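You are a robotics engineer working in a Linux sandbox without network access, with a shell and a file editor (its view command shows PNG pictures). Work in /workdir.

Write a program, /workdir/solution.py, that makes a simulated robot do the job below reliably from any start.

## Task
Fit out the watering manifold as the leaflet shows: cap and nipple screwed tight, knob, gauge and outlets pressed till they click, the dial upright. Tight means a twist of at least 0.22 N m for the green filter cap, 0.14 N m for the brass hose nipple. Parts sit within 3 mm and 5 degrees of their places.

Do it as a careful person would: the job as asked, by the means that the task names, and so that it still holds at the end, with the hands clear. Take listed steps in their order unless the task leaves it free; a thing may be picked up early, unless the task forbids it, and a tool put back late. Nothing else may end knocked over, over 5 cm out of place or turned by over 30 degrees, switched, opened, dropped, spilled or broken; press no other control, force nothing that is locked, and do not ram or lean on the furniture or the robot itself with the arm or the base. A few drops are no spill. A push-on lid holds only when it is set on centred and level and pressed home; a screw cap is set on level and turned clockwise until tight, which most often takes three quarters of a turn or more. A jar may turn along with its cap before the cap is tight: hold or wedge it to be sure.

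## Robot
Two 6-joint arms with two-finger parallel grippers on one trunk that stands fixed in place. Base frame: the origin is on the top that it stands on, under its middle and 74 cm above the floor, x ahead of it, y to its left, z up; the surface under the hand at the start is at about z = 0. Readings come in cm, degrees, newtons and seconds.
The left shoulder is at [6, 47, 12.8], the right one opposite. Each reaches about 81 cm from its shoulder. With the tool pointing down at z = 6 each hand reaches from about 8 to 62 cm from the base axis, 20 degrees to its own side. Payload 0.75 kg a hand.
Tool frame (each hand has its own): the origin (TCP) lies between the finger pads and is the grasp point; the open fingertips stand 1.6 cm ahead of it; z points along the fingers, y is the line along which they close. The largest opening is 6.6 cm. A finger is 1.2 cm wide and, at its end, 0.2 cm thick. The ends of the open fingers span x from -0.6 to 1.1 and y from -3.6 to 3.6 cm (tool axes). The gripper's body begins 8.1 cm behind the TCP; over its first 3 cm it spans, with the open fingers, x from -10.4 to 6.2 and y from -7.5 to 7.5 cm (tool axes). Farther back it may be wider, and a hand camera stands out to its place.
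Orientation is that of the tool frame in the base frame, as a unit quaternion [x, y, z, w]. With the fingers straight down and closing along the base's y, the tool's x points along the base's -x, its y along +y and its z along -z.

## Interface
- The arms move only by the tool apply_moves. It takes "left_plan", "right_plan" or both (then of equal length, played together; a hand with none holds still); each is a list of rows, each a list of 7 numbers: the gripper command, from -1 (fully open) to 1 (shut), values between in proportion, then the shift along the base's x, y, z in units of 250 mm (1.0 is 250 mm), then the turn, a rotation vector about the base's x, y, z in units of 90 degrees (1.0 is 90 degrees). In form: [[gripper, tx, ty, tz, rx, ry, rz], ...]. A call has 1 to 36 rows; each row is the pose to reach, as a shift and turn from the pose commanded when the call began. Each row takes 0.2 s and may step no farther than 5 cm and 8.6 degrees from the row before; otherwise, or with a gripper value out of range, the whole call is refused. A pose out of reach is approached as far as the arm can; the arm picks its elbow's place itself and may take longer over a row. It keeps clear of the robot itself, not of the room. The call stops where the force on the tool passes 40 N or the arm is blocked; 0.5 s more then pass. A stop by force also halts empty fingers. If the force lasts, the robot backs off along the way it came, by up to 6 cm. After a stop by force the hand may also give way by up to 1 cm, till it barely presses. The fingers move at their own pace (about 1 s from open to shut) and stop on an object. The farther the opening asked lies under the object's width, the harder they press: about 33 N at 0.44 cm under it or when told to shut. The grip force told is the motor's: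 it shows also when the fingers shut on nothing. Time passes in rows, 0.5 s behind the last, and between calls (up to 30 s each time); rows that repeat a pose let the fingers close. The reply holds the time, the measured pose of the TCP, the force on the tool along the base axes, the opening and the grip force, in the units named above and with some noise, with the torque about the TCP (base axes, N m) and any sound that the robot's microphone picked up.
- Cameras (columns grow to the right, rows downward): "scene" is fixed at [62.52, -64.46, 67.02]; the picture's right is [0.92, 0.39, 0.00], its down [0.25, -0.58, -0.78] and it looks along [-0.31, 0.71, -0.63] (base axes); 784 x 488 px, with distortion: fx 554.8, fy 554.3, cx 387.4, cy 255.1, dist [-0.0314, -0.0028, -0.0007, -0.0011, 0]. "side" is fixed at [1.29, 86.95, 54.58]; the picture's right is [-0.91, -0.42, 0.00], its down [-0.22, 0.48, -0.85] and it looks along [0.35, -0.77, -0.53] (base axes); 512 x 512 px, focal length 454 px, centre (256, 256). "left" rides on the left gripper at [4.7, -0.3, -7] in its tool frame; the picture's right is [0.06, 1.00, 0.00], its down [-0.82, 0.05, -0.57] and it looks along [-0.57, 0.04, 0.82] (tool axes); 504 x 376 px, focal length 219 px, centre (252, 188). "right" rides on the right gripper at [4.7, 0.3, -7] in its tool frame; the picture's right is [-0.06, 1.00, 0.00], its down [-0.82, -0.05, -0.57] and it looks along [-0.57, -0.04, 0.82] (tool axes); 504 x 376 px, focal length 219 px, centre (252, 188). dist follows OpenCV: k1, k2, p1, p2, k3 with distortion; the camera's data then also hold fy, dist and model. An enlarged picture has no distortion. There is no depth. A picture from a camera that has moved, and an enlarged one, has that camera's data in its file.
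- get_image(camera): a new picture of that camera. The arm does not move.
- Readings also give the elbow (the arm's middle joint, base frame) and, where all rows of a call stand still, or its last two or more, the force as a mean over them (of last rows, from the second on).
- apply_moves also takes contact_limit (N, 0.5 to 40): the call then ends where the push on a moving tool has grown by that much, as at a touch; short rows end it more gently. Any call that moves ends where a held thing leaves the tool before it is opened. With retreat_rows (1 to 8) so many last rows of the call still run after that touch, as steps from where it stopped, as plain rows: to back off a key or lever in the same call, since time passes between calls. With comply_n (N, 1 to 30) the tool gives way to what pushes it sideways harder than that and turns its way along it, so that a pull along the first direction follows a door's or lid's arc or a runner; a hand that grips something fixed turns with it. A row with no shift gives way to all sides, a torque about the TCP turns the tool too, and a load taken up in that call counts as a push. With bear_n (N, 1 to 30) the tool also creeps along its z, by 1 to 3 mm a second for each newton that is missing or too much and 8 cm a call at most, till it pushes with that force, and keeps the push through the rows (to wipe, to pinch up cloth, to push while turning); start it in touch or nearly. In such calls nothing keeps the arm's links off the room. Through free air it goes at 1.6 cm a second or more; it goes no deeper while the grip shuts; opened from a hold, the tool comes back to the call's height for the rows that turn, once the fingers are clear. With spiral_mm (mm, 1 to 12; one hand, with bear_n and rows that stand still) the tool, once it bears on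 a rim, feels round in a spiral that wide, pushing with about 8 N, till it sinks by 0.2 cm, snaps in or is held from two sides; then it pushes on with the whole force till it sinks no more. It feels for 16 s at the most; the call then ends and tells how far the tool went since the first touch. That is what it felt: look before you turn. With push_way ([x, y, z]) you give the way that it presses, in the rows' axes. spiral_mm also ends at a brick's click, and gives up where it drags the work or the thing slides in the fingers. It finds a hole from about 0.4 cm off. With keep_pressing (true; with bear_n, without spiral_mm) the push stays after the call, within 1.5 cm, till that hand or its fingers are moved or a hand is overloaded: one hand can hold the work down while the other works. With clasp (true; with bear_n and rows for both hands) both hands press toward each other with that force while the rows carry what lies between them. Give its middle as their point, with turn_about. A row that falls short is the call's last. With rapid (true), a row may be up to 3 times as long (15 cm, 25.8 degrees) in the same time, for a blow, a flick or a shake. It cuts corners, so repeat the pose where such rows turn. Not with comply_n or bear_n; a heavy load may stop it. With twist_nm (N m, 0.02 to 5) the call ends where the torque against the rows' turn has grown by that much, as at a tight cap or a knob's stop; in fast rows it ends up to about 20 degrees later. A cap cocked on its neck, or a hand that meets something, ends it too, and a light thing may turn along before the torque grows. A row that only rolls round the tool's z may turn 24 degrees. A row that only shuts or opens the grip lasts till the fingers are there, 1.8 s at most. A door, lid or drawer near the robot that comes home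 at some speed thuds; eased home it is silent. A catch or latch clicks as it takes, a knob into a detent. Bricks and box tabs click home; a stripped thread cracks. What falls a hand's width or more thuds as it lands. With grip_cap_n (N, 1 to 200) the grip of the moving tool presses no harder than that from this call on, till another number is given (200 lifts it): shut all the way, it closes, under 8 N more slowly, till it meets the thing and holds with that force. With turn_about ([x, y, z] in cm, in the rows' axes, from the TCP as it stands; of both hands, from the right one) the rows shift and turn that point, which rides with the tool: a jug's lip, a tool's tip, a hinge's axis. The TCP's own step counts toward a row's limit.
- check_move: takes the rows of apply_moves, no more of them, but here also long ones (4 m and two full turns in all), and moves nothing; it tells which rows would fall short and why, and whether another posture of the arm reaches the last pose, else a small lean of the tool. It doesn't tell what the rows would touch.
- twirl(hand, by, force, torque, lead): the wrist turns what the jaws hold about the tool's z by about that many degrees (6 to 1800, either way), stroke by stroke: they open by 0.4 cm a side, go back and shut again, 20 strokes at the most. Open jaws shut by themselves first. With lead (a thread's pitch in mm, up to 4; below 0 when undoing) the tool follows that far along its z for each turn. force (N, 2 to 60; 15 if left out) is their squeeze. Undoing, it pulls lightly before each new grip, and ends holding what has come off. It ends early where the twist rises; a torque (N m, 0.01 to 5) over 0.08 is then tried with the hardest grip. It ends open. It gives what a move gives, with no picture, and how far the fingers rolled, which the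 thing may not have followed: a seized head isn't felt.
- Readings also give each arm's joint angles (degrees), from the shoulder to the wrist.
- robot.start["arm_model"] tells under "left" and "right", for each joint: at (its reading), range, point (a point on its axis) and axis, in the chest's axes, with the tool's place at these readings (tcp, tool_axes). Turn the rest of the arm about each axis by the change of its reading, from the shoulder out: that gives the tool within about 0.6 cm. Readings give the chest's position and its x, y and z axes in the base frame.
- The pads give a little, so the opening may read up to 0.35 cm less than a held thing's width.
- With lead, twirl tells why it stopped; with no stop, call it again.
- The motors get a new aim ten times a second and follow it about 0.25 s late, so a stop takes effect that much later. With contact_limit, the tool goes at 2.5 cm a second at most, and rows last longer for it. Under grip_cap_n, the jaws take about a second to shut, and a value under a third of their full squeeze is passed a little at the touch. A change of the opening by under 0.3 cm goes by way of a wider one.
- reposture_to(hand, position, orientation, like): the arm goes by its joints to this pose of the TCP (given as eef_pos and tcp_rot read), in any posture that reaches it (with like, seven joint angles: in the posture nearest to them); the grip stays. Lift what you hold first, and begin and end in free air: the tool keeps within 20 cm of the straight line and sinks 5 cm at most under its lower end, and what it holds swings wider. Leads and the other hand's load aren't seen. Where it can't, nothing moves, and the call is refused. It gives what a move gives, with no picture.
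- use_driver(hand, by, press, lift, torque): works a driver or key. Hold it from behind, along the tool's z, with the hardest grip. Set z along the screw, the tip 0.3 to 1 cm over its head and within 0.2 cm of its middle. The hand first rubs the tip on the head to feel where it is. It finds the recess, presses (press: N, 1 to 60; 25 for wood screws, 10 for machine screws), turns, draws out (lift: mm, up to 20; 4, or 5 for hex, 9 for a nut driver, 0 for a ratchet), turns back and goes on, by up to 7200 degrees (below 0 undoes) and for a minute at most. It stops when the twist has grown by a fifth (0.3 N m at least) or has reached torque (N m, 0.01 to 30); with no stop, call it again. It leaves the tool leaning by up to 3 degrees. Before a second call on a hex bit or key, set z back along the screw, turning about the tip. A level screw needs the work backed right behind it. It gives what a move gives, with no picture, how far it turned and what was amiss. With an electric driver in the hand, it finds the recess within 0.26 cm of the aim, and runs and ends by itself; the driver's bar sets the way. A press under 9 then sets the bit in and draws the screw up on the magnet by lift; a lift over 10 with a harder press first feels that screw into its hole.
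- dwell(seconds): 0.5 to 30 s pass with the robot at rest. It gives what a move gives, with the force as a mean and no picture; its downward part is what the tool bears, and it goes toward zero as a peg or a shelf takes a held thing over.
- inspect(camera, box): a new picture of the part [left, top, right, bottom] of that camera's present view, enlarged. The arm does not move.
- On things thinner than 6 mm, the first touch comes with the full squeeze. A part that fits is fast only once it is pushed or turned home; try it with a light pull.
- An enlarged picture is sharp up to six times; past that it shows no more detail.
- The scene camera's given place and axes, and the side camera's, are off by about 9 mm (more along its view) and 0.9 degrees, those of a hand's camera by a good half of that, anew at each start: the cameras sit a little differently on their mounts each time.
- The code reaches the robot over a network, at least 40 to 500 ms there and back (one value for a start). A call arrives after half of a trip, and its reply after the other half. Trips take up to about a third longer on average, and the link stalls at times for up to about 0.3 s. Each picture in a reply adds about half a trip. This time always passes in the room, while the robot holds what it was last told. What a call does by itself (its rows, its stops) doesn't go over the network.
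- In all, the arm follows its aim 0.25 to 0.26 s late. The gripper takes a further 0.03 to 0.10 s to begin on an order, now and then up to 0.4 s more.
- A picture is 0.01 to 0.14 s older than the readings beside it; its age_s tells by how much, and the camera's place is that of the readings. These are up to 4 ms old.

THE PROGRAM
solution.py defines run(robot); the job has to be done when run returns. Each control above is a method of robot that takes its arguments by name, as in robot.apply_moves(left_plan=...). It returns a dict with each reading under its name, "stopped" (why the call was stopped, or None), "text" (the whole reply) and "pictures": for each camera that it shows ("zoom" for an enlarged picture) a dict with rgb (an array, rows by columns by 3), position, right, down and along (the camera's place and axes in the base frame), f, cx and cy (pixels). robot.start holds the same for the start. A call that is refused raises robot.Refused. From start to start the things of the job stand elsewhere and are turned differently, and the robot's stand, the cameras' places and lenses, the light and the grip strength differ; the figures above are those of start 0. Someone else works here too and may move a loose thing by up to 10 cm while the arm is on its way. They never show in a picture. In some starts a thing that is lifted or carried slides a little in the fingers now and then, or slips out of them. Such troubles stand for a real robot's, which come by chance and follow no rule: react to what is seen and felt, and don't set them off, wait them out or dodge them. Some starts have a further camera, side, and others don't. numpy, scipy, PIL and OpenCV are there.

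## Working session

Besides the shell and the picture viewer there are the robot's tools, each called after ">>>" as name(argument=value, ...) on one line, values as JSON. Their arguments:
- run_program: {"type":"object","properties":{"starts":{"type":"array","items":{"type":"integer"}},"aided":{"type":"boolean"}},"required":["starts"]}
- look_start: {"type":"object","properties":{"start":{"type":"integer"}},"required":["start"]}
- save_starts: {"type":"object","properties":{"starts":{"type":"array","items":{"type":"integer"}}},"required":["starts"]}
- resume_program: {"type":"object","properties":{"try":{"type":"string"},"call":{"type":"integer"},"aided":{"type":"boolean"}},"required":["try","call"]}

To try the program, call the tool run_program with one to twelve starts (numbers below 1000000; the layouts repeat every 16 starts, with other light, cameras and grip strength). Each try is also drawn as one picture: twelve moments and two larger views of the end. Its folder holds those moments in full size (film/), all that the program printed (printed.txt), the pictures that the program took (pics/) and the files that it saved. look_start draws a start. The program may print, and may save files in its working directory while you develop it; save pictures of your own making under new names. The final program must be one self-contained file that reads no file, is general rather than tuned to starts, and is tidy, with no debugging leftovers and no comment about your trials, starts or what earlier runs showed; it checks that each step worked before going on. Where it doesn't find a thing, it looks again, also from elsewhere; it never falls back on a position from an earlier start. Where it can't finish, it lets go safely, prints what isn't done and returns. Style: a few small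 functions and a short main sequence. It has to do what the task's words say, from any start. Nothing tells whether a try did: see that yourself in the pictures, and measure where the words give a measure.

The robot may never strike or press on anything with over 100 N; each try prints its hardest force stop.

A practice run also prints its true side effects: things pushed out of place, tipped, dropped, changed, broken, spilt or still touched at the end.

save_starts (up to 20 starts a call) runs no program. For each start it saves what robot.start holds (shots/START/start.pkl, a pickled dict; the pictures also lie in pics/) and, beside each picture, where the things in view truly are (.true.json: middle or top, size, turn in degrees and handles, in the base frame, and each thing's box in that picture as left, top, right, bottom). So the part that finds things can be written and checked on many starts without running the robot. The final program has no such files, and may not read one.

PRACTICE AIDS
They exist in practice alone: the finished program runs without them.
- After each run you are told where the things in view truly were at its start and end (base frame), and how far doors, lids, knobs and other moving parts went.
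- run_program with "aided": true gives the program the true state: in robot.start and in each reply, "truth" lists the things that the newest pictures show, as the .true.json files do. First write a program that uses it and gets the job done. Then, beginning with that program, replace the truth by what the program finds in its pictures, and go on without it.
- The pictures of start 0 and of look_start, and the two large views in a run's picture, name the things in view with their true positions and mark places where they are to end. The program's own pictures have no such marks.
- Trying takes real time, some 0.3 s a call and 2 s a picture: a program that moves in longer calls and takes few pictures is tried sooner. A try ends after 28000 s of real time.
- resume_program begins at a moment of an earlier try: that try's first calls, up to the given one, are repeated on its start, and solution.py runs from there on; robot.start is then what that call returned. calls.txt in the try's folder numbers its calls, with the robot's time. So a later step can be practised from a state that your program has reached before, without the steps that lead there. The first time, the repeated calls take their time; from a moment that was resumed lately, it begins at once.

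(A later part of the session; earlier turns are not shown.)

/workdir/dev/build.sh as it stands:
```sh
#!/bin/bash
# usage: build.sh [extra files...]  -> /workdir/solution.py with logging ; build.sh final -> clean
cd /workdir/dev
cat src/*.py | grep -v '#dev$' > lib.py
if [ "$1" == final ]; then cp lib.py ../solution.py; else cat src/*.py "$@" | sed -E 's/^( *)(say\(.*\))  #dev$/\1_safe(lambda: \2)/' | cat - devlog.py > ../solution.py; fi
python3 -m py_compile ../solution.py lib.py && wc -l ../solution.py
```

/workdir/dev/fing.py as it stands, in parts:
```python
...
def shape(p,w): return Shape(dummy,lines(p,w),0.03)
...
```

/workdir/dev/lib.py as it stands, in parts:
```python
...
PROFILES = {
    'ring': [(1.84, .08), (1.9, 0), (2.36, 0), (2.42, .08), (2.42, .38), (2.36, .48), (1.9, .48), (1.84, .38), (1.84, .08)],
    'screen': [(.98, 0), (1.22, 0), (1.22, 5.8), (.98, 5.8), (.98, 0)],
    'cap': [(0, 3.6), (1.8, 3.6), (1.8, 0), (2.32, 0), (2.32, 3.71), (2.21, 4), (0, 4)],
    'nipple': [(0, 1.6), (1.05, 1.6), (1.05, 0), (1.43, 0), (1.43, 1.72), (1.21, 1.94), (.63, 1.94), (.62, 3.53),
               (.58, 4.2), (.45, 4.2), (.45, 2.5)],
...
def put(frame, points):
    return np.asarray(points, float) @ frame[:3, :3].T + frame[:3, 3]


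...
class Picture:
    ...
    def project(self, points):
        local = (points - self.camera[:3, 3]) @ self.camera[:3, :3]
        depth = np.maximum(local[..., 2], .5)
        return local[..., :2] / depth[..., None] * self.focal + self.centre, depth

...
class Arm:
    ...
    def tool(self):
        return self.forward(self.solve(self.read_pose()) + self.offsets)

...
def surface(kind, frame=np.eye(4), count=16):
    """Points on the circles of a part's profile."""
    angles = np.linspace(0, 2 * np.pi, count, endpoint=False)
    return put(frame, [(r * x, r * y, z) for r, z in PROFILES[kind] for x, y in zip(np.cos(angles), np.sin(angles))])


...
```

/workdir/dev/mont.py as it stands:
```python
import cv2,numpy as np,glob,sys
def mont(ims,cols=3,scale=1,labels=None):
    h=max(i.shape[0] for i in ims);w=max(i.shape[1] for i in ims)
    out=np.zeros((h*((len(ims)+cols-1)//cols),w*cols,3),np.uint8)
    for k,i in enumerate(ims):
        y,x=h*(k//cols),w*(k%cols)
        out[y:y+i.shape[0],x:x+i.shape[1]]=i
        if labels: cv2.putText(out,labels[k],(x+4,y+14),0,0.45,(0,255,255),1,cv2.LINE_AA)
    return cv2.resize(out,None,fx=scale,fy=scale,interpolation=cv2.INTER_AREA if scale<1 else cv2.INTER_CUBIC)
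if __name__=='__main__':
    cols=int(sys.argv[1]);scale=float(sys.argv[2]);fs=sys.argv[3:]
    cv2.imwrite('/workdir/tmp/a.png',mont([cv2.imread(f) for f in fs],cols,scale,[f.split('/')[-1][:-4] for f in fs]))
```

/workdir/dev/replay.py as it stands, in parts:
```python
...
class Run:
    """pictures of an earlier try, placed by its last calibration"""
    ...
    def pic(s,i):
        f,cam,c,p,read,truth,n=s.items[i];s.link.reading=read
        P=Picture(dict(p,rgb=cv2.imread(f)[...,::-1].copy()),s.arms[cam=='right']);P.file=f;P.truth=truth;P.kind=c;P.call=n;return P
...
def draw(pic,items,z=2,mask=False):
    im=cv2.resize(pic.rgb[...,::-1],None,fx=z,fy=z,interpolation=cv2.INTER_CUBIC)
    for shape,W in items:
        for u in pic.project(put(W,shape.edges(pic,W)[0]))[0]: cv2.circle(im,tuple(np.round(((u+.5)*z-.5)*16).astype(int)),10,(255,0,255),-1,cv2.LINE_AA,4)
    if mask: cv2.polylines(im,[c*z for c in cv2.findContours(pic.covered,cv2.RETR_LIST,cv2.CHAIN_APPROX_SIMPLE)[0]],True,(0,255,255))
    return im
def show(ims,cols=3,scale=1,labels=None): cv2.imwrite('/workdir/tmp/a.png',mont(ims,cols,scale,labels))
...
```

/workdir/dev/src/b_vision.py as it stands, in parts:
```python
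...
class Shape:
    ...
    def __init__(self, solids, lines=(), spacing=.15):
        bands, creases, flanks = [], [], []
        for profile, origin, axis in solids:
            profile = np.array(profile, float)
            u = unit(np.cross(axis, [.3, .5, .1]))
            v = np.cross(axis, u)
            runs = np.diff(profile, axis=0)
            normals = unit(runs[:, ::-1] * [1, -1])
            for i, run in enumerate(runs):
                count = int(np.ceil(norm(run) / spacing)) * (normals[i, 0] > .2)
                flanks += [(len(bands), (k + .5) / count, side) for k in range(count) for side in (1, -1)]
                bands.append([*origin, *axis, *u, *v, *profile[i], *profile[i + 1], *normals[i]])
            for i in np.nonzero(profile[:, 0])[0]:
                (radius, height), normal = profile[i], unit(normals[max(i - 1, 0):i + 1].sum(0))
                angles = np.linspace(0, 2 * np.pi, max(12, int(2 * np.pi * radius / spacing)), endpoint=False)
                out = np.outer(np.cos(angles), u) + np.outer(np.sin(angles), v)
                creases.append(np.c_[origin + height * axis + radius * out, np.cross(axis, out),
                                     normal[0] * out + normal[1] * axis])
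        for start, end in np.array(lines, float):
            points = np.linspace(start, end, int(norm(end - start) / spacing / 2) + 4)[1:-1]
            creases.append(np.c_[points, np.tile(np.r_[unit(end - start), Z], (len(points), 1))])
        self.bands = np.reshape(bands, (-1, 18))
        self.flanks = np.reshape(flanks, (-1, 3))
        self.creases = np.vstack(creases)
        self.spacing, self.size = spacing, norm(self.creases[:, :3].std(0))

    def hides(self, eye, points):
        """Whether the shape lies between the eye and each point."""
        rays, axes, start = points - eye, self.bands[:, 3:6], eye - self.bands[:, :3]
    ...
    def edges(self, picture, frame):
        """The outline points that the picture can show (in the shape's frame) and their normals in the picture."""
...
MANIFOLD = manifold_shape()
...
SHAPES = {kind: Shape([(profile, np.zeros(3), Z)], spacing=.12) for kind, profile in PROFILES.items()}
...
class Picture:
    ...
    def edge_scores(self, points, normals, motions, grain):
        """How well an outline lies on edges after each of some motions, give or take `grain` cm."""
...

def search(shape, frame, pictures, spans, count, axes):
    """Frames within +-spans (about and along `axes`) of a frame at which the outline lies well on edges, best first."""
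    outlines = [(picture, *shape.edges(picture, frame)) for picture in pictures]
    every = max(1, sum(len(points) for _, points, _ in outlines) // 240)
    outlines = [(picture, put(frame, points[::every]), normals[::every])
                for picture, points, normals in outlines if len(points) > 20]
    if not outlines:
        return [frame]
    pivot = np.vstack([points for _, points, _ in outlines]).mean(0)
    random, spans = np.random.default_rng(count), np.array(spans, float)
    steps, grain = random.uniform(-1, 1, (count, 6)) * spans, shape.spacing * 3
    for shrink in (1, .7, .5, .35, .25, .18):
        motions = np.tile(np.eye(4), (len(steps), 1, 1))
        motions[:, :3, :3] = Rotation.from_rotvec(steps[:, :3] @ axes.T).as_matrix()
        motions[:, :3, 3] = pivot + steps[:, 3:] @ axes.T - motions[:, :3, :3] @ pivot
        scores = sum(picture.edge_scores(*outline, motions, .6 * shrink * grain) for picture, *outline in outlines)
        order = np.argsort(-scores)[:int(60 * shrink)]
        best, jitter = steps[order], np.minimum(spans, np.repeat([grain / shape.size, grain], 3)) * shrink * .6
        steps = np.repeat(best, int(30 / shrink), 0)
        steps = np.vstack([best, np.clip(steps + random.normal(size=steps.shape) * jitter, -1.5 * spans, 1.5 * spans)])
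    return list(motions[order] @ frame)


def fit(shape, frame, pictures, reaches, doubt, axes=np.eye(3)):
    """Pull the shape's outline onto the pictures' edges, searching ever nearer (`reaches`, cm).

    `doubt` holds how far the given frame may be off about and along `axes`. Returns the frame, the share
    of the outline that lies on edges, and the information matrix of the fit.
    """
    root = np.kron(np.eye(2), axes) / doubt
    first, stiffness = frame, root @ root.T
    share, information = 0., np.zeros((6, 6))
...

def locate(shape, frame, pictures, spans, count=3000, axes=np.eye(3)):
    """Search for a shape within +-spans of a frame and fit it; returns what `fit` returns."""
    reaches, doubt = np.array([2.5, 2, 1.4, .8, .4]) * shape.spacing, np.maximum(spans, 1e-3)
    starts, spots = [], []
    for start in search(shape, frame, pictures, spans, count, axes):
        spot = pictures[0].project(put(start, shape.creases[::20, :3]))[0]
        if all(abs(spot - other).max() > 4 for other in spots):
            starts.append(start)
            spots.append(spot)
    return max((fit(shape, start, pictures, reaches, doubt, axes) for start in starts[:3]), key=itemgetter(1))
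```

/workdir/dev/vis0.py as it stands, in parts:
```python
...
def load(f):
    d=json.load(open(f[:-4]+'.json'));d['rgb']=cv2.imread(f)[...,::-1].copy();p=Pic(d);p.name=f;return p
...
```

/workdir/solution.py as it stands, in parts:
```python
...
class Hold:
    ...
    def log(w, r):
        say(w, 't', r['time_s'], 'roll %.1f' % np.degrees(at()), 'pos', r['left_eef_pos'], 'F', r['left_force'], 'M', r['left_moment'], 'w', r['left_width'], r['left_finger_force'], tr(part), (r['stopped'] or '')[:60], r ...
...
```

```bash
cd /workdir/dev; cat > capture.py <<'E'
import os,sys;os.environ['OMP_NUM_THREADS']='1'
import pickle,glob,cv2,numpy as np,inspect
cv2.setNumThreads(1)
name=sys.argv[1]; d='/workdir/runs/'+name; out='/workdir/tmp/cap_'+name; os.makedirs(out,exist_ok=True); os.chdir(out)
L=pickle.load(open(d+'/log.pkl','rb'))
fs=iter(sorted((f for f in glob.glob(d+'/pics/*.png') if '/000_' not in f),key=lambda f:int(os.path.basename(f).split('_')[0])))
class Done(BaseException): pass
class Robot:
    class Refused(Exception): pass
    n=0
    start=dict(L[0][2],pictures={c:dict(p,rgb=np.zeros((376,504,3),np.uint8)) for c,p in L[0][3].items()})
    def __getattr__(s,k):
        def call(**a):
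            s.n+=1
            if s.n>=len(L) or L[s.n][0]!=k: print('diverged',s.n,k); raise Done
            return dict(L[s.n][2],pictures={c:dict(p,rgb=cv2.imread(next(fs))[...,::-1].copy()) for c,p in L[s.n][3].items()})
        return call
robot=Robot(); G={'__name__':'sol'}
exec(compile(open(d+'/solution.py').read(),'sol','exec'),G)
CASES=[]; names={id(s):k for k,s in G['SHAPES'].items()}; names[id(G['MANIFOLD'])]='manifold'
init=G['Picture'].__init__
def pinit(s,*a): init(s,*a); s.call=robot.n
G['Picture'].__init__=pinit
def wrap(fn):
    f=G[fn]
    def g(shape,frame,pictures,*a):
        r=f(shape,frame,pictures,*a); who=inspect.stack(0)[1].function
        if who in('measure','as_seen','check_seated','pick','recognise') and id(shape) in names:
            CASES.append(dict(who=who,fn=fn,kind=names[id(shape)],frame=frame,pics=[(p.call,[(names[id(s)],w) for s,w in p.blockers]) for p in pictures],args=a,out=r[:2]))
        return r
    G[fn]=g
wrap('fit');wrap('locate')
try: G['run'](robot)
except Done: pass
pickle.dump(CASES,open(d+'/cases.pkl','wb')); print(len(CASES))
E
(nohup python3 capture.py 020_start2 > ../tmp/c2.txt 2>&1 &); (nohup python3 capture.py 020_start13 > ../tmp/c13.txt 2>&1 &); sleep 5; grep -n -v "found" ../runs/020_start2/say.txt | sed -n '290,470p' | cut -c1-150 | grep -v "^[0-9]*:$" | grep -v "  at \|width\|miss" | awk 'NR%1==0' | head -130
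```

```text
404:  press 20 0.11 4 T[33.5, 4.8] tilt 0 yaw 6.0 z[4.2, 8.3]
405:  press 25 -0.02 4 T[33.5, 4.8] tilt 0 yaw 7.0 z[4.2, 8.3]
406:   manifold 0.55 [ 0.   -0.06  0.05]
407:  seated? share 0.36 [-0.12  0.01 -1.54] T[33.5, 4.8] tilt 0 yaw 7.0 z[4.2, 8.3]
408:TROUBLE the dripper is not on its seat call 879
410:== dripper call 881 t 2318.8
411: study dripper left share 0.74 [33.46  4.86  4.09] axis [ 0.02 -0.01  1.  ] T[33.5, 4.8] tilt 0 yaw 7.0 z[4.2, 8.3]
412: pick left [ 0. 10.] share 0.89 [-0.01 -0.02  0.22] call 888 t 2335.5
415:  press 8 0.11 4 T[33.5, 4.8] tilt 0 yaw 7.0 z[4.2, 8.3]
416:  press 11 0.11 4 T[33.5, 4.8] tilt 0 yaw 7.0 z[4.2, 8.3]
417:  press 15 0.10 4 T[33.5, 4.8] tilt 0 yaw 7.0 z[4.2, 8.3]
418:  press 20 0.08 4 T[33.5, 4.8] tilt 0 yaw 7.0 z[4.2, 8.3]
419:  press 25 -0.13 4 T[33.5, 4.8] tilt 0 yaw 8.0 z[4.2, 8.3]
420:   manifold 0.55 [-0.02 -0.05  0.03]
421:  seated? share 0.35 [-0.11 -0.05 -1.51] T[33.5, 4.8] tilt 0 yaw 8.0 z[4.2, 8.3]
422:TROUBLE the dripper is not on its seat call 902
424:== dripper call 904 t 2364.3
425: study dripper left share 0.76 [33.45  4.89  4.11] axis [ 0.02 -0.01  1.  ] T[33.5, 4.8] tilt 0 yaw 8.0 z[4.2, 8.3]
426: pick left [ 0. 10.] share 0.85 [ 0.09 -0.04  0.  ] call 911 t 2381.5
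429:  press 8 -0.08 4 T[33.5, 4.8] tilt 0 yaw 8.0 z[4.2, 8.3]
430:  press 11 -0.09 4 T[33.5, 4.8] tilt 0 yaw 8.0 z[4.2, 8.3]
431:  press 15 -0.09 4 T[33.5, 4.8] tilt 0 yaw 8.0 z[4.2, 8.3]
432:  press 20 -0.11 4 T[33.5, 4.8] tilt 0 yaw 8.0 z[4.2, 8.3]
433:  press 25 -0.24 4 T[33.5, 4.8] tilt 0 yaw 8.0 z[4.2, 8.3]
434:   HEARD pop
435:   manifold 0.55 [ 0.   -0.05  0.05]
436:  seated? share 0.36 [-0.11 -0.02 -1.53] T[33.5, 4.8] tilt 0 yaw 8.0 z[4.2, 8.3]
437:TROUBLE the dripper is not on its seat call 926
439:== dripper call 928 t 2412.6
440: study dripper left share 0.80 [33.51  4.96  4.13] axis [-0.01  0.    1.  ] T[33.5, 4.8] tilt 0 yaw 8.0 z[4.2, 8.3]
441: pick left [ 0. 10.] share 0.87 [-0.04 -0.07  0.11] call 935 t 2430.4
444:   manifold 0.60 [-0.01 -0.03  0.02]
445:  seated? share 0.83 [ 0.04 -0.11  0.16] T[33.5, 4.8] tilt 0 yaw 8.0 z[4.2, 8.3]
447:== dripper call 942 t 2439.7
448: study dripper right share 0.82 [ 24.12 -12.74   0.07] axis [0.   0.01 1.  ] T[24.0, -13.0] tilt 0 yaw -163.0 z[0.0, 4.1]
449: pick right [15. 10.] share 0.88 [-0.03 -0.04 -0.06] call 950 t 2464.3
452:   held 0.88 0.57  [0.2  0.05 0.06] [ 0.    0.01 -0.18] w 1.75 T[33.6, 1.1] tilt 1 yaw -102.0 z[9.6, 13.8]
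453:   held 0.85 0.51  [-0.01 -0.2   0.14] [-0.01  0.   -0.  ] w 1.75 T[33.6, 0.4] tilt 0 yaw -102.0 z[6.6, 10.7]
454:   manifold 0.62 [0.06 0.09 0.  ]
456:   held 0.86 0.59  [-0.04  0.04  0.14] [0.   0.   0.01] w 1.75 T[33.7, 0.6] tilt 0 yaw -102.0 z[6.0, 10.1]
457:   manifold 0.59 [0.07 0.09 0.02]
459:  bear4 -0.02 6 T[33.5, 0.6] tilt 0 yaw -102.0 z[4.2, 8.3]
460:  in -0.02 6 T[33.5, 0.6] tilt 0 yaw -102.0 z[4.2, 8.3]
461:   manifold 0.62 [0.07 0.06 0.01]
462:  seated? share 0.51 [ 0.05 -0.12 -1.47] T[33.5, 0.6] tilt 0 yaw -102.0 z[4.2, 8.3]
463:TROUBLE the dripper is not on its seat call 973
465:== dripper call 975 t 2504.9
466: study dripper right share 0.84 [33.5   0.78  4.22] axis [-0. -0.  1.] T[33.5, 0.6] tilt 0 yaw -102.0 z[4.2, 8.3]
467: pick right [75. 10.] share 0.88 [ 0.03 -0.06  0.12] call 982 t 2519.8
470:  press 8 0.13 6 T[33.5, 0.6] tilt 0 yaw -102.0 z[4.2, 8.3]
471:  press 11 0.13 6 T[33.5, 0.6] tilt 0 yaw -102.0 z[4.2, 8.3]
472:  press 15 0.12 6 T[33.5, 0.6] tilt 0 yaw -101.0 z[4.2, 8.3]
473:  press 20 0.09 6 T[33.5, 0.6] tilt 0 yaw -101.0 z[4.2, 8.3]
474:  press 25 -0.23 6 T[33.5, 0.6] tilt 0 yaw -99.0 z[4.2, 8.3]
475:   manifold 0.58 [0.08 0.1  0.03]
476:  seated? share 0.91 [0.   0.04 0.08] T[33.5, 0.6] tilt 0 yaw -99.0 z[4.2, 8.3]
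478:== dripper call 995 t 2539.9
479: study dripper left share 0.85 [14.34 -5.31 -0.21] axis [-0.01 -0.    1.  ] T[14.2, -5.2] tilt 0 yaw 145.0 z[0.0, 4.1]
480: pick right [ 0. 10.] share 0.91 [-0.17  0.37  0.12] call 1004 t 2571.2
483:   held 0.91 0.91  [-0.76 -0.49  0.41] [-0.    0.04  0.01] w 1.75 T[33.1, -7.6] tilt 3 yaw -154.0 z[9.1, 13.4]
484:   held 0.87 0.57  [-0.44 -0.16  0.17] [-0.    0.03 -0.01] w 1.75 T[33.9, -7.8] tilt 1 yaw -155.0 z[7.4, 11.5]
485:   manifold 0.54 [0.03 0.04 0.04]
487:   held 0.90 0.49  [-0.18  0.14  0.06] [ 0.02  0.01 -0.01] w 1.75 T[33.5, -8.0] tilt 1 yaw -155.0 z[5.8, 10.0]
488:   manifold 0.53 [0.03 0.06 0.05]
490:   held 0.88 0.52  [0.09 0.12 0.07] [ 0.   -0.    0.01] w 1.75 T[33.6, -7.8] tilt 1 yaw -155.0 z[5.7, 9.8]
491:   manifold 0.52 [0.03 0.07 0.06]
493:  bear4 0.08 6 T[33.5, -7.7] tilt 1 yaw -155.0 z[4.3, 8.4]
494:  in 0.08 6 T[33.5, -7.7] tilt 1 yaw -155.0 z[4.3, 8.4]
495:  press 8 0.07 7 T[33.5, -7.8] tilt 1 yaw -155.0 z[4.2, 8.3]
496:   manifold 0.59 [0.02 0.05 0.05]
497:  seated? share 0.88 [0.01 0.04 0.07] T[33.5, -7.8] tilt 0 yaw -155.0 z[4.2, 8.3]
499:== mister call 1027 t 2606.5
500: study mister right share 0.76 [ 40.93 -25.61   0.61] axis [0.01 0.   1.  ] T[41.0, -25.8] tilt 0 yaw -88.0 z[0.6, 7.7]
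501: pick right [15. 20.] share 0.82 [ 0.06 -0.03 -0.2 ] call 1034 t 2626.6
504:   held 0.74 0.23  [0.01 0.05 0.05] [-0.05  0.01  0.08] w 1.45 T[40.0, 4.9] tilt 1 yaw -44.0 z[8.8, 15.9]
505:   held 0.83 0.83  [-0.02  0.11  0.18] [-0.01  0.01  0.03] w 1.45 T[39.5, 4.9] tilt 1 yaw -43.0 z[6.2, 13.3]
506:   manifold 0.66 [ 0.04  0.03 -0.04]
508:   held 0.77 0.78  [ 0.03 -0.01  0.08] [-0.01  0.    0.02] w 1.45 T[39.5, 4.7] tilt 1 yaw -43.0 z[5.8, 13.0]
509:   manifold 0.62 [ 0.03  0.03 -0.06]
511:  bear4 0.06 7 T[39.5, 4.7] tilt 1 yaw -43.0 z[4.3, 11.4]
512:  in 0.06 7 T[39.5, 4.7] tilt 1 yaw -43.0 z[4.3, 11.4]
513:  press 8 -0.08 8 T[39.5, 4.8] tilt 0 yaw -43.0 z[4.2, 11.3]
514:   manifold 0.74 [ 0.06  0.05 -0.08]
515:  seated? share 0.66 [-0.16 -0.14 -0.09] T[39.5, 4.8] tilt 0 yaw -43.0 z[4.2, 11.3]
517:== mister call 1056 t 2660.5
518: study mister right share 0.82 [ 45.64 -20.16   0.57] axis [0. 0. 1.] T[45.7, -20.3] tilt 0 yaw -89.0 z[0.6, 7.7]
519: pick right [ 0. 10.] share 0.84 [-0.02 -0.02 -0.08] call 1063 t 2678.4
522:   held 0.81 0.44  [-0.83 -0.47  0.14] [-0.1   0.09  0.17] w 1.45 T[40.0, -3.5] tilt 3 yaw -89.0 z[9.5, 16.7]
523:   held 0.72 0.33  [-0.02 -0.24  0.14] [ 0.02  0.   -0.09] w 1.45 T[39.5, -3.6] tilt 0 yaw -89.0 z[6.7, 13.8]
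524:   manifold 0.67 [-0.06  0.03 -0.01]
526:   held 0.73 0.49  [0.08 0.14 0.08] [-0.   -0.01  0.04] w 1.45 T[39.5, -3.6] tilt 0 yaw -89.0 z[5.9, 13.0]
527:   manifold 0.67 [-0.06  0.02 -0.03]
529:  bear4 0.04 9 T[39.5, -3.6] tilt 0 yaw -89.0 z[4.2, 11.3]
530:  in 0.04 9 T[39.5, -3.6] tilt 0 yaw -89.0 z[4.2, 11.3]
531:   manifold 0.66 [-0.03  0.02 -0.01]
532:  seated? share 0.76 [-0.19  0.02 -0.05] T[39.5, -3.6] tilt 0 yaw -89.0 z[4.2, 11.3]
534:== mister call 1083 t 2706.7
535: study mister right share 0.75 [ 45.33 -25.97   0.64] axis [ 0. -0.  1.] T[45.4, -26.1] tilt 0 yaw -90.0 z[0.6, 7.7]
536: pick right [ 0. 10.] share 0.86 [-0.03  0.01 -0.08] call 1090 t 2724.9
539:   held 0.74 0.48  [-0.44 -0.59  0.17] [-0.1   0.07  0.12] w 1.45 T[39.8, -7.7] tilt 2 yaw -15.0 z[9.4, 16.6]
540:   held 0.78 0.47  [-0.19 -0.37  0.17] [-0.    0.01 -0.03] w 1.45 T[39.6, -7.6] tilt 1 yaw -14.0 z[7.2, 14.4]
541:   manifold 0.41 [ 0.1   0.24 -1.13]
543:   held 0.60 0.60 SLID [ 0.24 22.24  1.22] [ 2.05  0.03 -0.85] w 1.4 T[39.3, -8.3] tilt 17 yaw -11.0 z[4.5, 11.8]
544:   manifold 0.33 [ 0.23  0.14 -1.06]
545:TROUBLE the manifold was not where it had been call 1107
546:   held 0.78 0.78 SLID [ 1.31 -4.71  0.56] [-0.63 -0.1   0.46] w 1.4 T[19.2, 3.8] tilt 6 yaw -41.0 z[4.8, 12.1]
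547:   held 0.79 0.80  [-0.04 -0.17  0.14] [ 0.    0.   -0.02] w 1.4 T[18.8, 3.7] tilt 1 yaw -40.0 z[4.1, 11.2]
548: set down [19.  4.  0.] [0. 0. 1.]
550:== mister call 1118 t 2776.5
551: study mister left share 0.65 [19.34  3.94 -0.05] axis [-0.01  0.    1.  ] T[19.3, 4.0] tilt 0 yaw -40.0 z[0.0, 7.1]
552: pick right [ 0. 10.] share 0.89 [-0.05  0.23  0.03] call 1127 t 2833.6
555:   held 0.73 0.44  [-0.36  0.29  0.11] [ 0.01  0.05 -0.01] w 1.45 T[39.4, -7.4] tilt 4 yaw 35.0 z[8.6, 15.9]
556:   held 0.74 0.74  [-0.19 -0.06  0.16] [ 0.03  0.02 -0.06] w 1.45 T[39.5, -8.1] tilt 1 yaw 34.0 z[7.1, 14.2]
557:   manifold 0.32 [ 0.04  0.22 -1.45]
558:TROUBLE the manifold was not where it had been call 1137
559:   held 0.75 0.27  [ 0.36  0.16 -0.02] [-0.02 -0.05  0.03] w 1.45 T[19.2, 3.6] tilt 5 yaw -39.0 z[4.3, 11.6]
560: set down [19.  4.  0.] [0. 0. 1.]
562:== mister call 1147 t 2872.9
563: study mister left share 0.81 [19.04  3.9  -0.11] axis [-0.01  0.    1.  ] T[19.0, 4.0] tilt 0 yaw -41.0 z[0.0, 7.1]
564: pick right [ 0. 10.] share 0.87 [-0.    0.27 -0.06] call 1156 t 2903.5
567:   held 0.80 0.57  [-1.22 -0.14  0.35] [ 0.01  0.14 -0.14] w 1.42 T[39.3, -7.5] tilt 4 yaw 20.0 z[8.8, 16.0]
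568:   held 0.80 0.47  [0.05 0.07 0.08] [ 0.   -0.02  0.01] w 1.42 T[39.7, -7.9] tilt 1 yaw 20.0 z[7.5, 14.6]
569:   manifold 0.56 [-0.01 -0.01  0.05]
571:   held 0.80 0.47  [0.15 0.13 0.03] [ 0.02 -0.01 -0.01] w 1.42 T[39.5, -7.9] tilt 0 yaw 20.0 z[5.9, 13.0]
572:   manifold 0.35 [ 0.02  0.18 -1.25]
573:TROUBLE the manifold was not where it had been call 1170
574:   held 0.76 0.29  [0.43 0.15 0.07] [-0.02 -0.06  0.04] w 1.41 T[19.1, 3.7] tilt 3 yaw -39.0 z[3.4, 10.7]
575: set down [19.  4.  0.] [0. 0. 1.]
577:== mister call 1180 t 2949.9
578: study mister left share 0.60 [19.23  3.94 -0.06] axis [0.   0.01 1.  ] T[19.2, 4.0] tilt 0 yaw -40.0 z[0.0, 7.1]
```

```bash
sleep 420; cat /workdir/tmp/c2.txt /workdir/tmp/c13.txt | tail; tail -n2 /workdir/tmp/cap_*/say.txt | cut -c1-150
```

```text
==> /workdir/tmp/cap_020_start13/say.txt <==
  found nipple [35.92 26.38  0.87] 0.44
 study nipple left share 0.89 [36.03 26.41  0.62] axis [ 0.01 -0.03  1.  ] T[36.5, 26.2] tilt 0 yaw -78.0 z[4.6, 8.8]

==> /workdir/tmp/cap_020_start2/say.txt <==
  found mister [ 40.77 -25.62   0.75] 0.68
  found gauge [32.35  9.52 -0.06] 0.53
```

```bash
sleep 400; cat /workdir/tmp/c2.txt /workdir/tmp/c13.txt | tail; tail -n1 /workdir/tmp/cap_*/say.txt | cut -c1-150
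```

```text
dripper: no way was found to take a dripper
dripper: no way was found to take a dripper
dripper: no way was found to take a dripper
dripper: no way was found to take a dripper
dripper: no way was found to take a dripper
dripper: no way was found to take a dripper
dripper: no way was found to take a dripper
Not done: cap, nipple, dripper, dripper, dripper
calls 1299 real 737 cpu 728
233
==> /workdir/tmp/cap_020_start13/say.txt <==
  seated? share 0.85 [-0.04  0.06  0.01] T[39.5, -7.8] tilt 0 yaw -27.0 z[4.2, 11.3]

==> /workdir/tmp/cap_020_start2/say.txt <==
TROUBLE the mister was not where it had been seen call 1408
```

```bash
cd /workdir/dev; cp -r src src_020; python3 - <<'E'
import re
s=open('src/b_vision.py').read()
a=s.index('def search(');b=s.index('def fit(')
s=s[:a]+'''def search(shape, frame, pictures, spans, count, axes, grains):
    """Unlike frames within +-spans (about and along `axes`) at which the outline lies well on edges, best first.

    The search goes from coarse to fine through `grains` (cm).
    """
    outlines = [(picture, *shape.edges(picture, frame)) for picture in pictures]
    every = max(1, sum(len(points) for _, points, _ in outlines) // 240)
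    outlines = [(picture, put(frame, points[::every]), normals[::every])
                for picture, points, normals in outlines if len(points) > 20]
    if not outlines:
        return []
    pivot = np.vstack([points for _, points, _ in outlines]).mean(0)
    ends = (np.c_[put(frame, shape.ends), np.ones(2)]).T
    random, spans = np.random.default_rng(count), np.array(spans, float)
    steps = random.uniform(-1, 1, (count, 6)) * spans
    for grain, keep in zip(grains, np.linspace(50, 10, len(grains)).astype(int)):
        motions = np.tile(np.eye(4), (len(steps), 1, 1))
        motions[:, :3, :3] = Rotation.from_rotvec(steps[:, :3] @ axes.T).as_matrix()
        motions[:, :3, 3] = pivot + steps[:, 3:] @ axes.T - motions[:, :3, :3] @ pivot
        scores = sum(picture.edge_scores(*outline, motions, grain) for picture, *outline in outlines)
        order, places, best = np.argsort(-scores)[:800], (motions @ ends)[:, :3], []
        while len(order) and len(best) < keep:
            best.append(order[0])
            order = order[norm(places[order] - places[order[0]], axis=1).max(1) > 1.5 * grain]
        jitter = np.minimum(spans / 2, np.repeat([grain / shape.size, grain], 3))
        around = np.repeat(steps[best], 2000 // keep, 0)
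        steps = np.vstack([steps[best], np.clip(around + random.normal(size=around.shape) * jitter, -1.5 * spans, 1.5 * spans)])
    return list(motions[best] @ frame)


'''+s[b:]
a=s.index('def locate(')
s=s[:a]+'''def locate(shape, frame, pictures, spans, count=3000, axes=np.eye(3)):
    """Search for a shape within +-spans of a frame and fit it; returns what `fit` returns."""
    doubt = np.maximum(spans, 1e-3)
    starts = search(shape, frame, pictures, spans, count, axes, shape.spacing * np.array([1.5, 1.1, .8, .6, .4, .3]))
    reaches = shape.spacing * np.array([1.2, .8, .4])
    return max((fit(shape, start, pictures, reaches, doubt, axes) for start in [frame] + starts[:4]), key=itemgetter(1))


def polish(shape, frame, pictures, spans, axes=np.eye(3)):
    """Like `locate`, but finely and close by: this tells apart edges that lie side by side."""
    starts = search(shape, frame, pictures, spans, 8000, axes, shape.spacing * np.array([.4, .3, .2, .15]))
    reaches = shape.spacing * np.array([.5, .3])
    return max((fit(shape, start, pictures, reaches, spans, axes) for start in [frame] + starts[:3]), key=itemgetter(1))


'''
s=s.replace("        self.spacing, self.size = spacing, norm(self.creases[:, :3].std(0))\n",
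"""        self.spacing, self.size = spacing, norm(self.creases[:, :3].std(0))
        middle, length = self.creases[:, :3].mean(0), np.ptp(self.creases[:, :3], axis=0) * (Y if len(lines) else Z)
        self.ends = np.array([middle - length / 2, middle + length / 2])
""")
open('src/b_vision.py','w').write(s)
E
./build.sh; cat > y4.py <<'E'
from replay import *
import sys
def cases(name,who,fn):
    R=Run(name); idx={t[-1]:i for i,t in enumerate(R.items)}
    for c in pickle.load(open(R.d+'/cases.pkl','rb')):
        if c['who']==who and c['fn']==fn:
            ps=[]
            for call,bl in c['pics']:
                P=R.pic(idx[call]); P.blockers=[(MANIFOLD if k=='manifold' else SHAPES[k],w) for k,w in bl]; ps.append(P)
            yield c,ps
if __name__=='__main__':
  for c,ps in cases(sys.argv[1],'measure','locate'):
    P=ps[0]; sh=SHAPES[c['kind']]; ax=P.tool[:3,:3]; t0=time.time()
    f1,s1,_=polish(sh,c['frame'],ps,(.05,.05,.05,.25,.15,.25),ax); t1=time.time()
    f2,s2,_=locate(sh,c['frame'],ps,(.04,.4,.04,1.2,.15,1.2),6000,ax); t2=time.time()
    f3,s3,_=polish(sh,f2,ps,(.05,.05,.05,.25,.15,.25),ax)
    def h(f): g=inv(P.tool)@f; return '%s %s'%(np.degrees(g[:2,2]).round(1),g[:3,3])
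    print(P.call,c['kind'],'old %.2f | near %.2f'%(c['out'][1],s1),h(f1),'| wide %.2f %.2f'%(s2,s3),h(f3) if norm((f3-f1)[:3,2:])>.1 else '','%.1f %.1f'%(t1-t0,t2-t1),flush=True)
E
cat ../tmp/c2.txt | tail -2; python3 y4.py 020_start13
```

```text
1487 ../solution.py
calls 1411 real 870 cpu 859
329
88 ring old 0.85 | near 0.84 [ 0.1 -1.2] [0.51 0.01 1.73] | wide 0.87 0.81  0.4 0.6
90 ring old 0.80 | near 0.85 [ 0.3 -1.1] [0.51 0.01 1.7 ] | wide 0.85 0.82  0.4 0.6
94 ring old 0.83 | near 0.82 [ 1.  -0.1] [ 0.49 -0.01  1.71] | wide 0.85 0.85  0.4 0.7
113 screen old 0.88 | near 0.89 [-0.5 -0.1] [0.36 0.03 6.01] | wide 0.88 0.88  0.3 0.4
115 screen old 0.86 | near 0.88 [-0.4  0. ] [0.37 0.02 5.97] | wide 0.87 0.88  0.3 0.5
119 screen old 0.90 | near 0.89 [-3.2  0.2] [ 0.55 -0.    6.06] | wide 0.89 0.88 [ 0.8 -0. ] [0.41 0.01 5.81] 0.4 0.6
142 cap old 0.88 | near 0.89 [-57.    1.7] [ 3.29 -0.08 -0.59] | wide 0.90 0.88  0.4 0.7
144 cap old 0.85 | near 0.88 [-57.    1.6] [ 3.29 -0.07 -0.59] | wide 0.85 0.89  0.4 0.6
164 cap old 0.87 | near 0.85 [-52.    0.2] [ 2.77 -0.01  1.08] | wide 0.87 0.87  0.5 0.6
166 cap old 0.82 | near 0.84 [-52.    0.3] [ 2.77 -0.01  1.08] | wide 0.81 0.83  0.5 0.6
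168 cap old 0.84 | near 0.84 [-52.    0.3] [ 2.77 -0.01  1.08] | wide 0.84 0.82  0.4 0.5
171 cap old 0.82 | near 0.81 [-51.9   0.2] [ 2.76 -0.    1.09] | wide 0.82 0.83  0.3 0.4
173 cap old 0.85 | near 0.85 [-51.9   0.3] [ 2.76 -0.01  1.09] | wide 0.84 0.84  0.3 0.6
175 cap old 0.86 | near 0.85 [-51.9   0.1] [ 2.77 -0.    1.07] | wide 0.85 0.85  0.4 0.6
233 cap old 0.82 | near 0.82 [-3.1 -0. ] [0.08 0.01 3.  ] | wide 0.83 0.83  0.3 0.5
235 cap old 0.83 | near 0.83 [-3.  0.] [ 0.07 -0.    3.02] | wide 0.84 0.82  0.4 0.4
239 cap old 0.81 | near 0.79 [ 0.3 -0. ] [ 0.05 -0.01  3.  ] | wide 0.83 0.80  0.3 0.5
476 nipple old 0.60 | near 0.78 [0.5 0.2] [0.03 0.01 1.96] | wide 0.80 0.80  0.4 0.6
478 nipple old 0.78 | near 0.79 [0.4 0.2] [0.03 0.   1.97] | wide 0.78 0.79  0.4 0.5
481 nipple old 0.64 | near 0.79 [0.1 0.3] [ 0.03 -0.    2.  ] | wide 0.80 0.80  0.3 0.5
889 knob old 0.75 | near 0.77 [-10.4   0.2] [ 0.77 -0.01  3.53] | wide 0.75 0.79  0.3 0.5
891 knob old 0.76 | near 0.79 [-9.9 -0.2] [0.77 0.02 3.51] | wide 0.80 0.80  0.3 0.4
894 knob old 0.79 | near 0.78 [-11.    0.9] [ 0.82 -0.02  3.49] | wide 0.79 0.80  0.3 0.5
897 knob old 0.77 | near 0.77 [-10.3  -0.8] [0.76 0.05 3.55] | wide 0.79 0.78  0.3 0.4
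918 gauge old 0.95 | near 0.95 [-0.6  2.5] [ 0.38 -0.11  3.97] | wide 0.95 0.95  0.4 0.6
920 gauge old 0.92 | near 0.99 [-0.   2.2] [ 0.39 -0.09  3.84] | wide 0.97 0.98  0.4 0.6
922 gauge old 0.99 | near 0.99 [0.  2.2] [ 0.38 -0.09  3.84] | wide 0.98 1.00  0.4 0.5
925 gauge old 0.61 | near 1.00 [0.1 2.3] [ 0.38 -0.1   3.84] | wide 1.00 1.00  0.4 0.6
945 gauge old 0.98 | near 0.99 [-9.5 -0.7] [0.85 0.04 3.98] | wide 0.99 0.99  0.4 0.6
947 gauge old 0.96 | near 0.98 [-9.5 -0.7] [0.85 0.04 3.97] | wide 0.98 0.98  0.4 0.6
953 gauge old 0.97 | near 0.98 [-10.1  -0.7] [0.84 0.04 4.11] | wide 0.98 0.98 [-9.5 -0.7] [0.85 0.04 3.98] 0.4 0.5
975 plug old 0.30 | near 0.92 [-8.1 -0.5] [0.73 0.01 3.33] | wide 0.84 0.87  0.3 0.4
977 plug old 0.46 | near 0.94 [-8.2 -0.5] [0.74 0.02 3.33] | wide 0.84 0.94  0.3 0.4
985 plug old 0.58 | near 0.87 [-8.7 -0.4] [0.75 0.01 3.34] | wide 0.85 0.92  0.3 0.3
993 plug old 0.59 | near 0.89 [-8.5 -0.6] [0.73 0.02 3.36] | wide 0.84 0.85 [-16.6  -0.8] [0.9  0.02 3.51] 0.3 0.5
1015 plug old 0.80 | near 0.91 [-8.3 -0.7] [0.76 0.02 3.39] | wide 0.92 0.89  0.3 0.4
1017 plug old 0.48 | near 0.91 [-8.7 -0.2] [ 0.76 -0.    3.42] | wide 0.92 0.91  0.3 0.4
1021 plug old 0.90 | near 0.91 [-8.1 -0.4] [0.76 0.01 3.4 ] | wide 0.88 0.89 [-15.3  -1.2] [0.91 0.03 3.53] 0.3 0.4
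1027 plug old 0.74 | near 0.87 [-15.1  -1.5] [0.9  0.03 3.53] | wide 0.89 0.89  0.3 0.4
1232 mister old 0.76 | near 0.76 [-18.3  -1.1] [2.13 0.1  6.28] | wide 0.80 0.79 [-18.9  -1.1] [2.13 0.09 6.4 ] 0.4 0.5
1234 mister old 0.80 | near 0.80 [-19.5  -0.8] [2.19 0.08 6.36] | wide 0.83 0.79  0.4 0.6
1238 mister old 0.78 | near 0.78 [-19.   -0.8] [2.15 0.07 6.34] | wide 0.81 0.80  0.4 0.5
1259 mister old 0.22 | near 0.82 [-9.7 -1.1] [1.28 0.1  6.46] | wide 0.80 0.79  0.3 0.4
1261 mister old 0.37 | near 0.77 [-9.3 -1.3] [1.31 0.12 6.3 ] | wide 0.76 0.77 [-9.8 -1.1] [1.28 0.09 6.46] 0.4 0.4
1264 mister old 0.42 | near 0.82 [-9.8 -0.9] [1.28 0.08 6.47] | wide 0.81 0.82  0.3 0.5
1284 mister old 0.36 | near 0.80 [-9.5  1. ] [ 1.28 -0.09  6.31] | wide 0.78 0.79  0.3 0.4
1286 mister old 0.81 | near 0.82 [-9.5  0.8] [ 1.28 -0.07  6.32] | wide 0.83 0.83  0.3 0.4
1290 mister old 0.75 | near 0.76 [-9.4  1. ] [ 1.31 -0.09  6.23] | wide 0.78 0.77  0.3 0.5
```

```bash
cd /workdir/dev; cat > y5.py <<'E'
from y4 import *
ims=[];lab=[]
for c,ps in cases('020_start13','measure','locate'):
    P=ps[0]
    if P.call not in (233,1021,119): continue
    sh=SHAPES[c['kind']]; ax=P.tool[:3,:3]
    f1,s1,_=polish(sh,c['frame'],ps,(.05,.05,.05,.25,.15,.25),ax)
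    f2,s2,_=locate(sh,c['frame'],ps,(.04,.4,.04,1.2,.15,1.2),6000,ax)
    if P.call==233: f2=fit(sh,c['frame'],ps,(.1,.05),(.005,.005,.005,.2,.2,.2),ax)[0]
    u=(P.project(put(f1,[0,0,np.max(PROFILES[c['kind']],0)[1]/2]))[0]*2).astype(int)
    for it in ([],[(sh,f1)],[(sh,f2)]):
        im=draw(P,it,2); ims.append(im[max(u[1]-270,0):u[1]+270,u[0]-270:u[0]+270][:500]); lab.append(str(P.call))
show(ims,3,1,lab)
E
python3 y5.py
```

```text
(no output)
```

View /workdir/tmp/a.png

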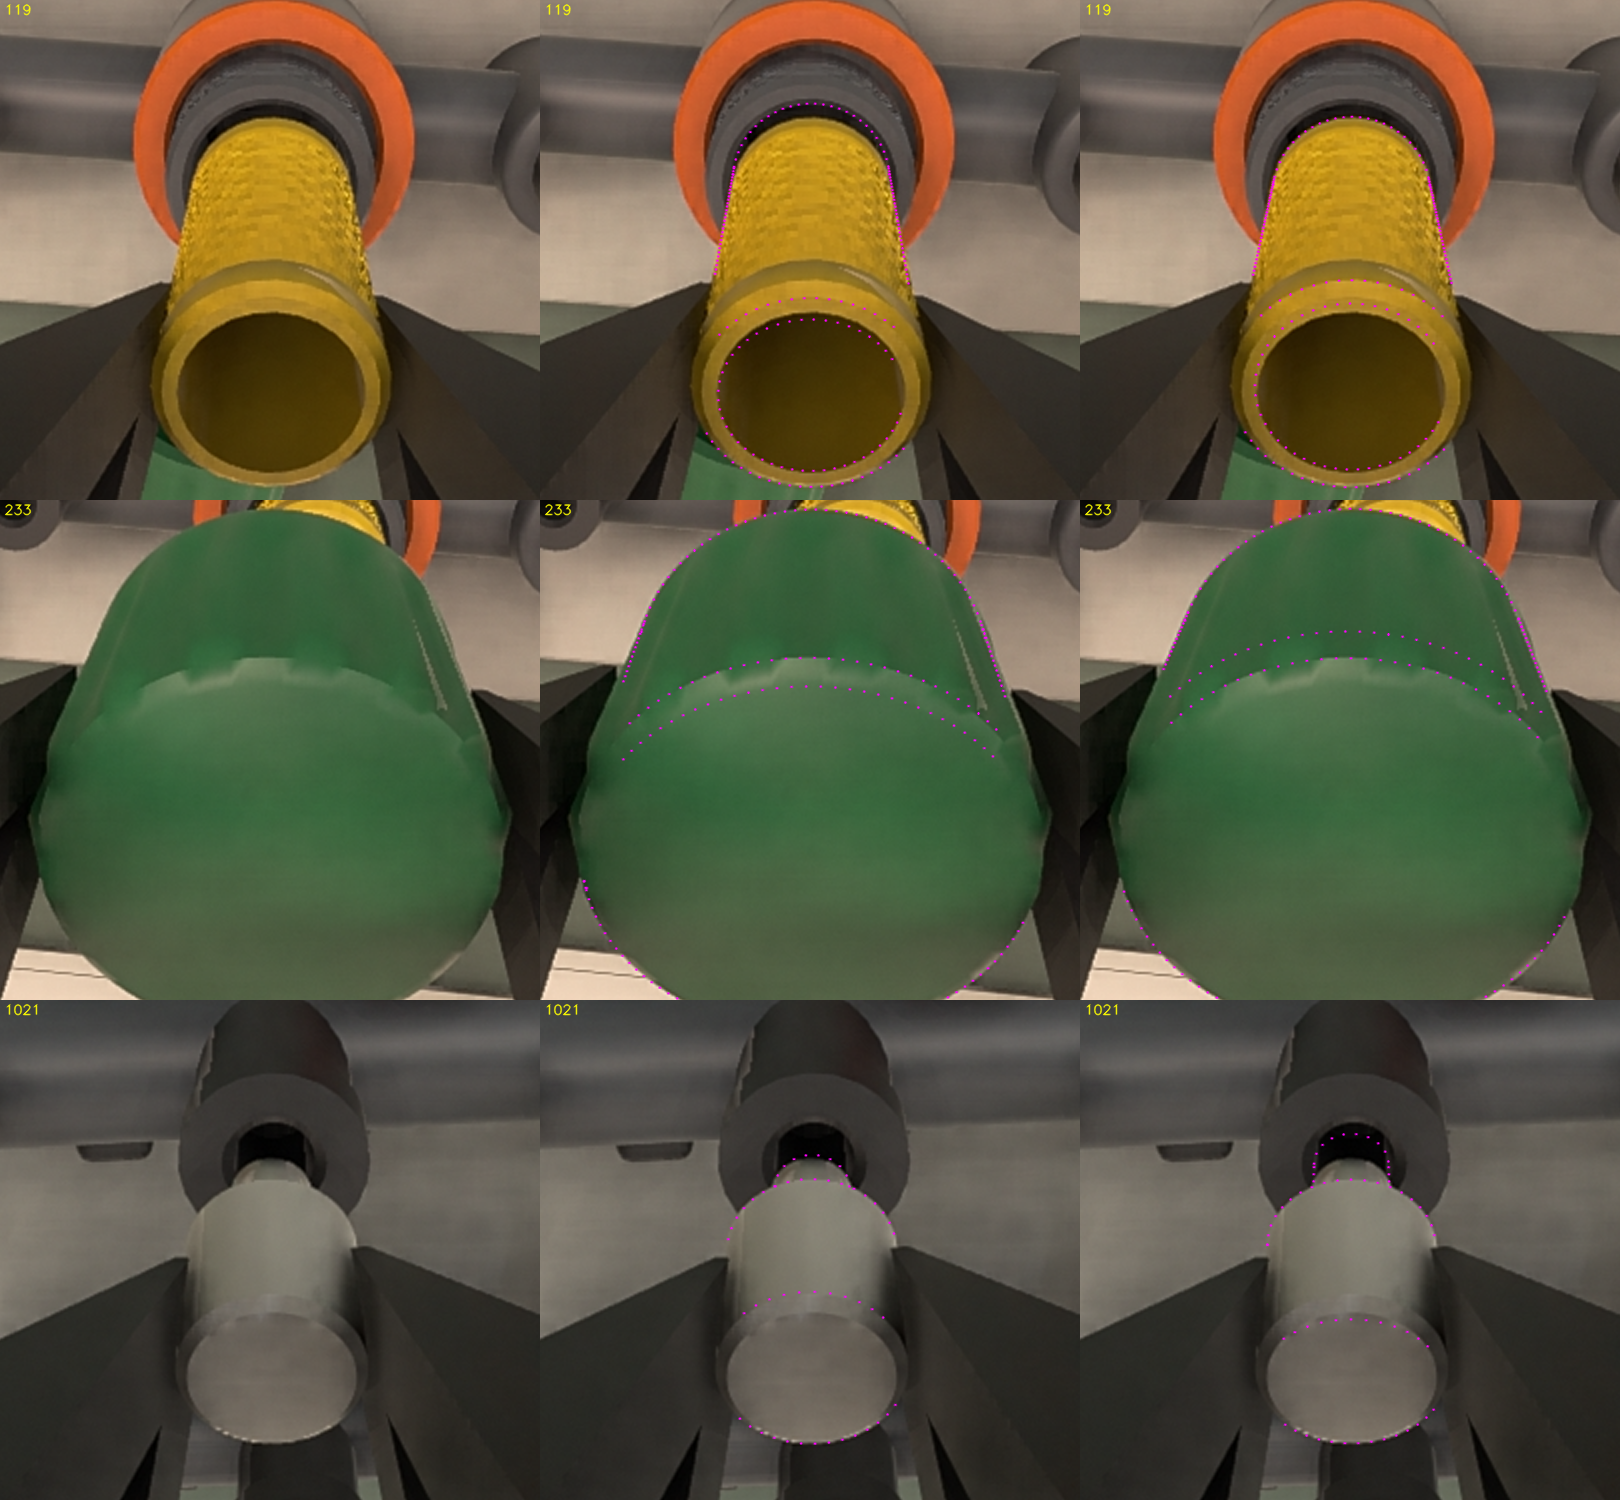

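```bash
cd /workdir/dev; cat > y5.py <<'E'
from y4 import *
ims=[];lab=[];done=set()
for name in('020_start13','020_start2'):
  for c,ps in cases(name,'measure','locate'):
    P=ps[0]
    if c['kind'] in done or c['kind'] not in sys.argv[1:]: continue
    done.add(c['kind']); P.covered[:]=0
    sh=SHAPES[c['kind']]; ax=P.tool[:3,:3]
    f1,s1,_=polish(sh,c['frame'],ps,(.05,.05,.05,.25,.15,.25),ax)
    U=P.project(surface(c['kind'],f1))[0]; u=(U.min(0)+U.max(0))/2; h=np.ptp(U,axis=0).max()/2+8; z=int(np.ceil(260/h))
    for it in ([],[(sh,f1)]):
        im=draw(P,it,z); im=cv2.getRectSubPix(im,(int(2*h*z),)*2,tuple(map(float,u*z))); ims.append(cv2.resize(im,(500,500),interpolation=cv2.INTER_AREA)); lab.append('%d %.2f'%(P.call,s1))
show(ims,4,1,lab)
E
python3 y5.py ring nipple knob gauge dripper mister
```

```text
(no output)
```

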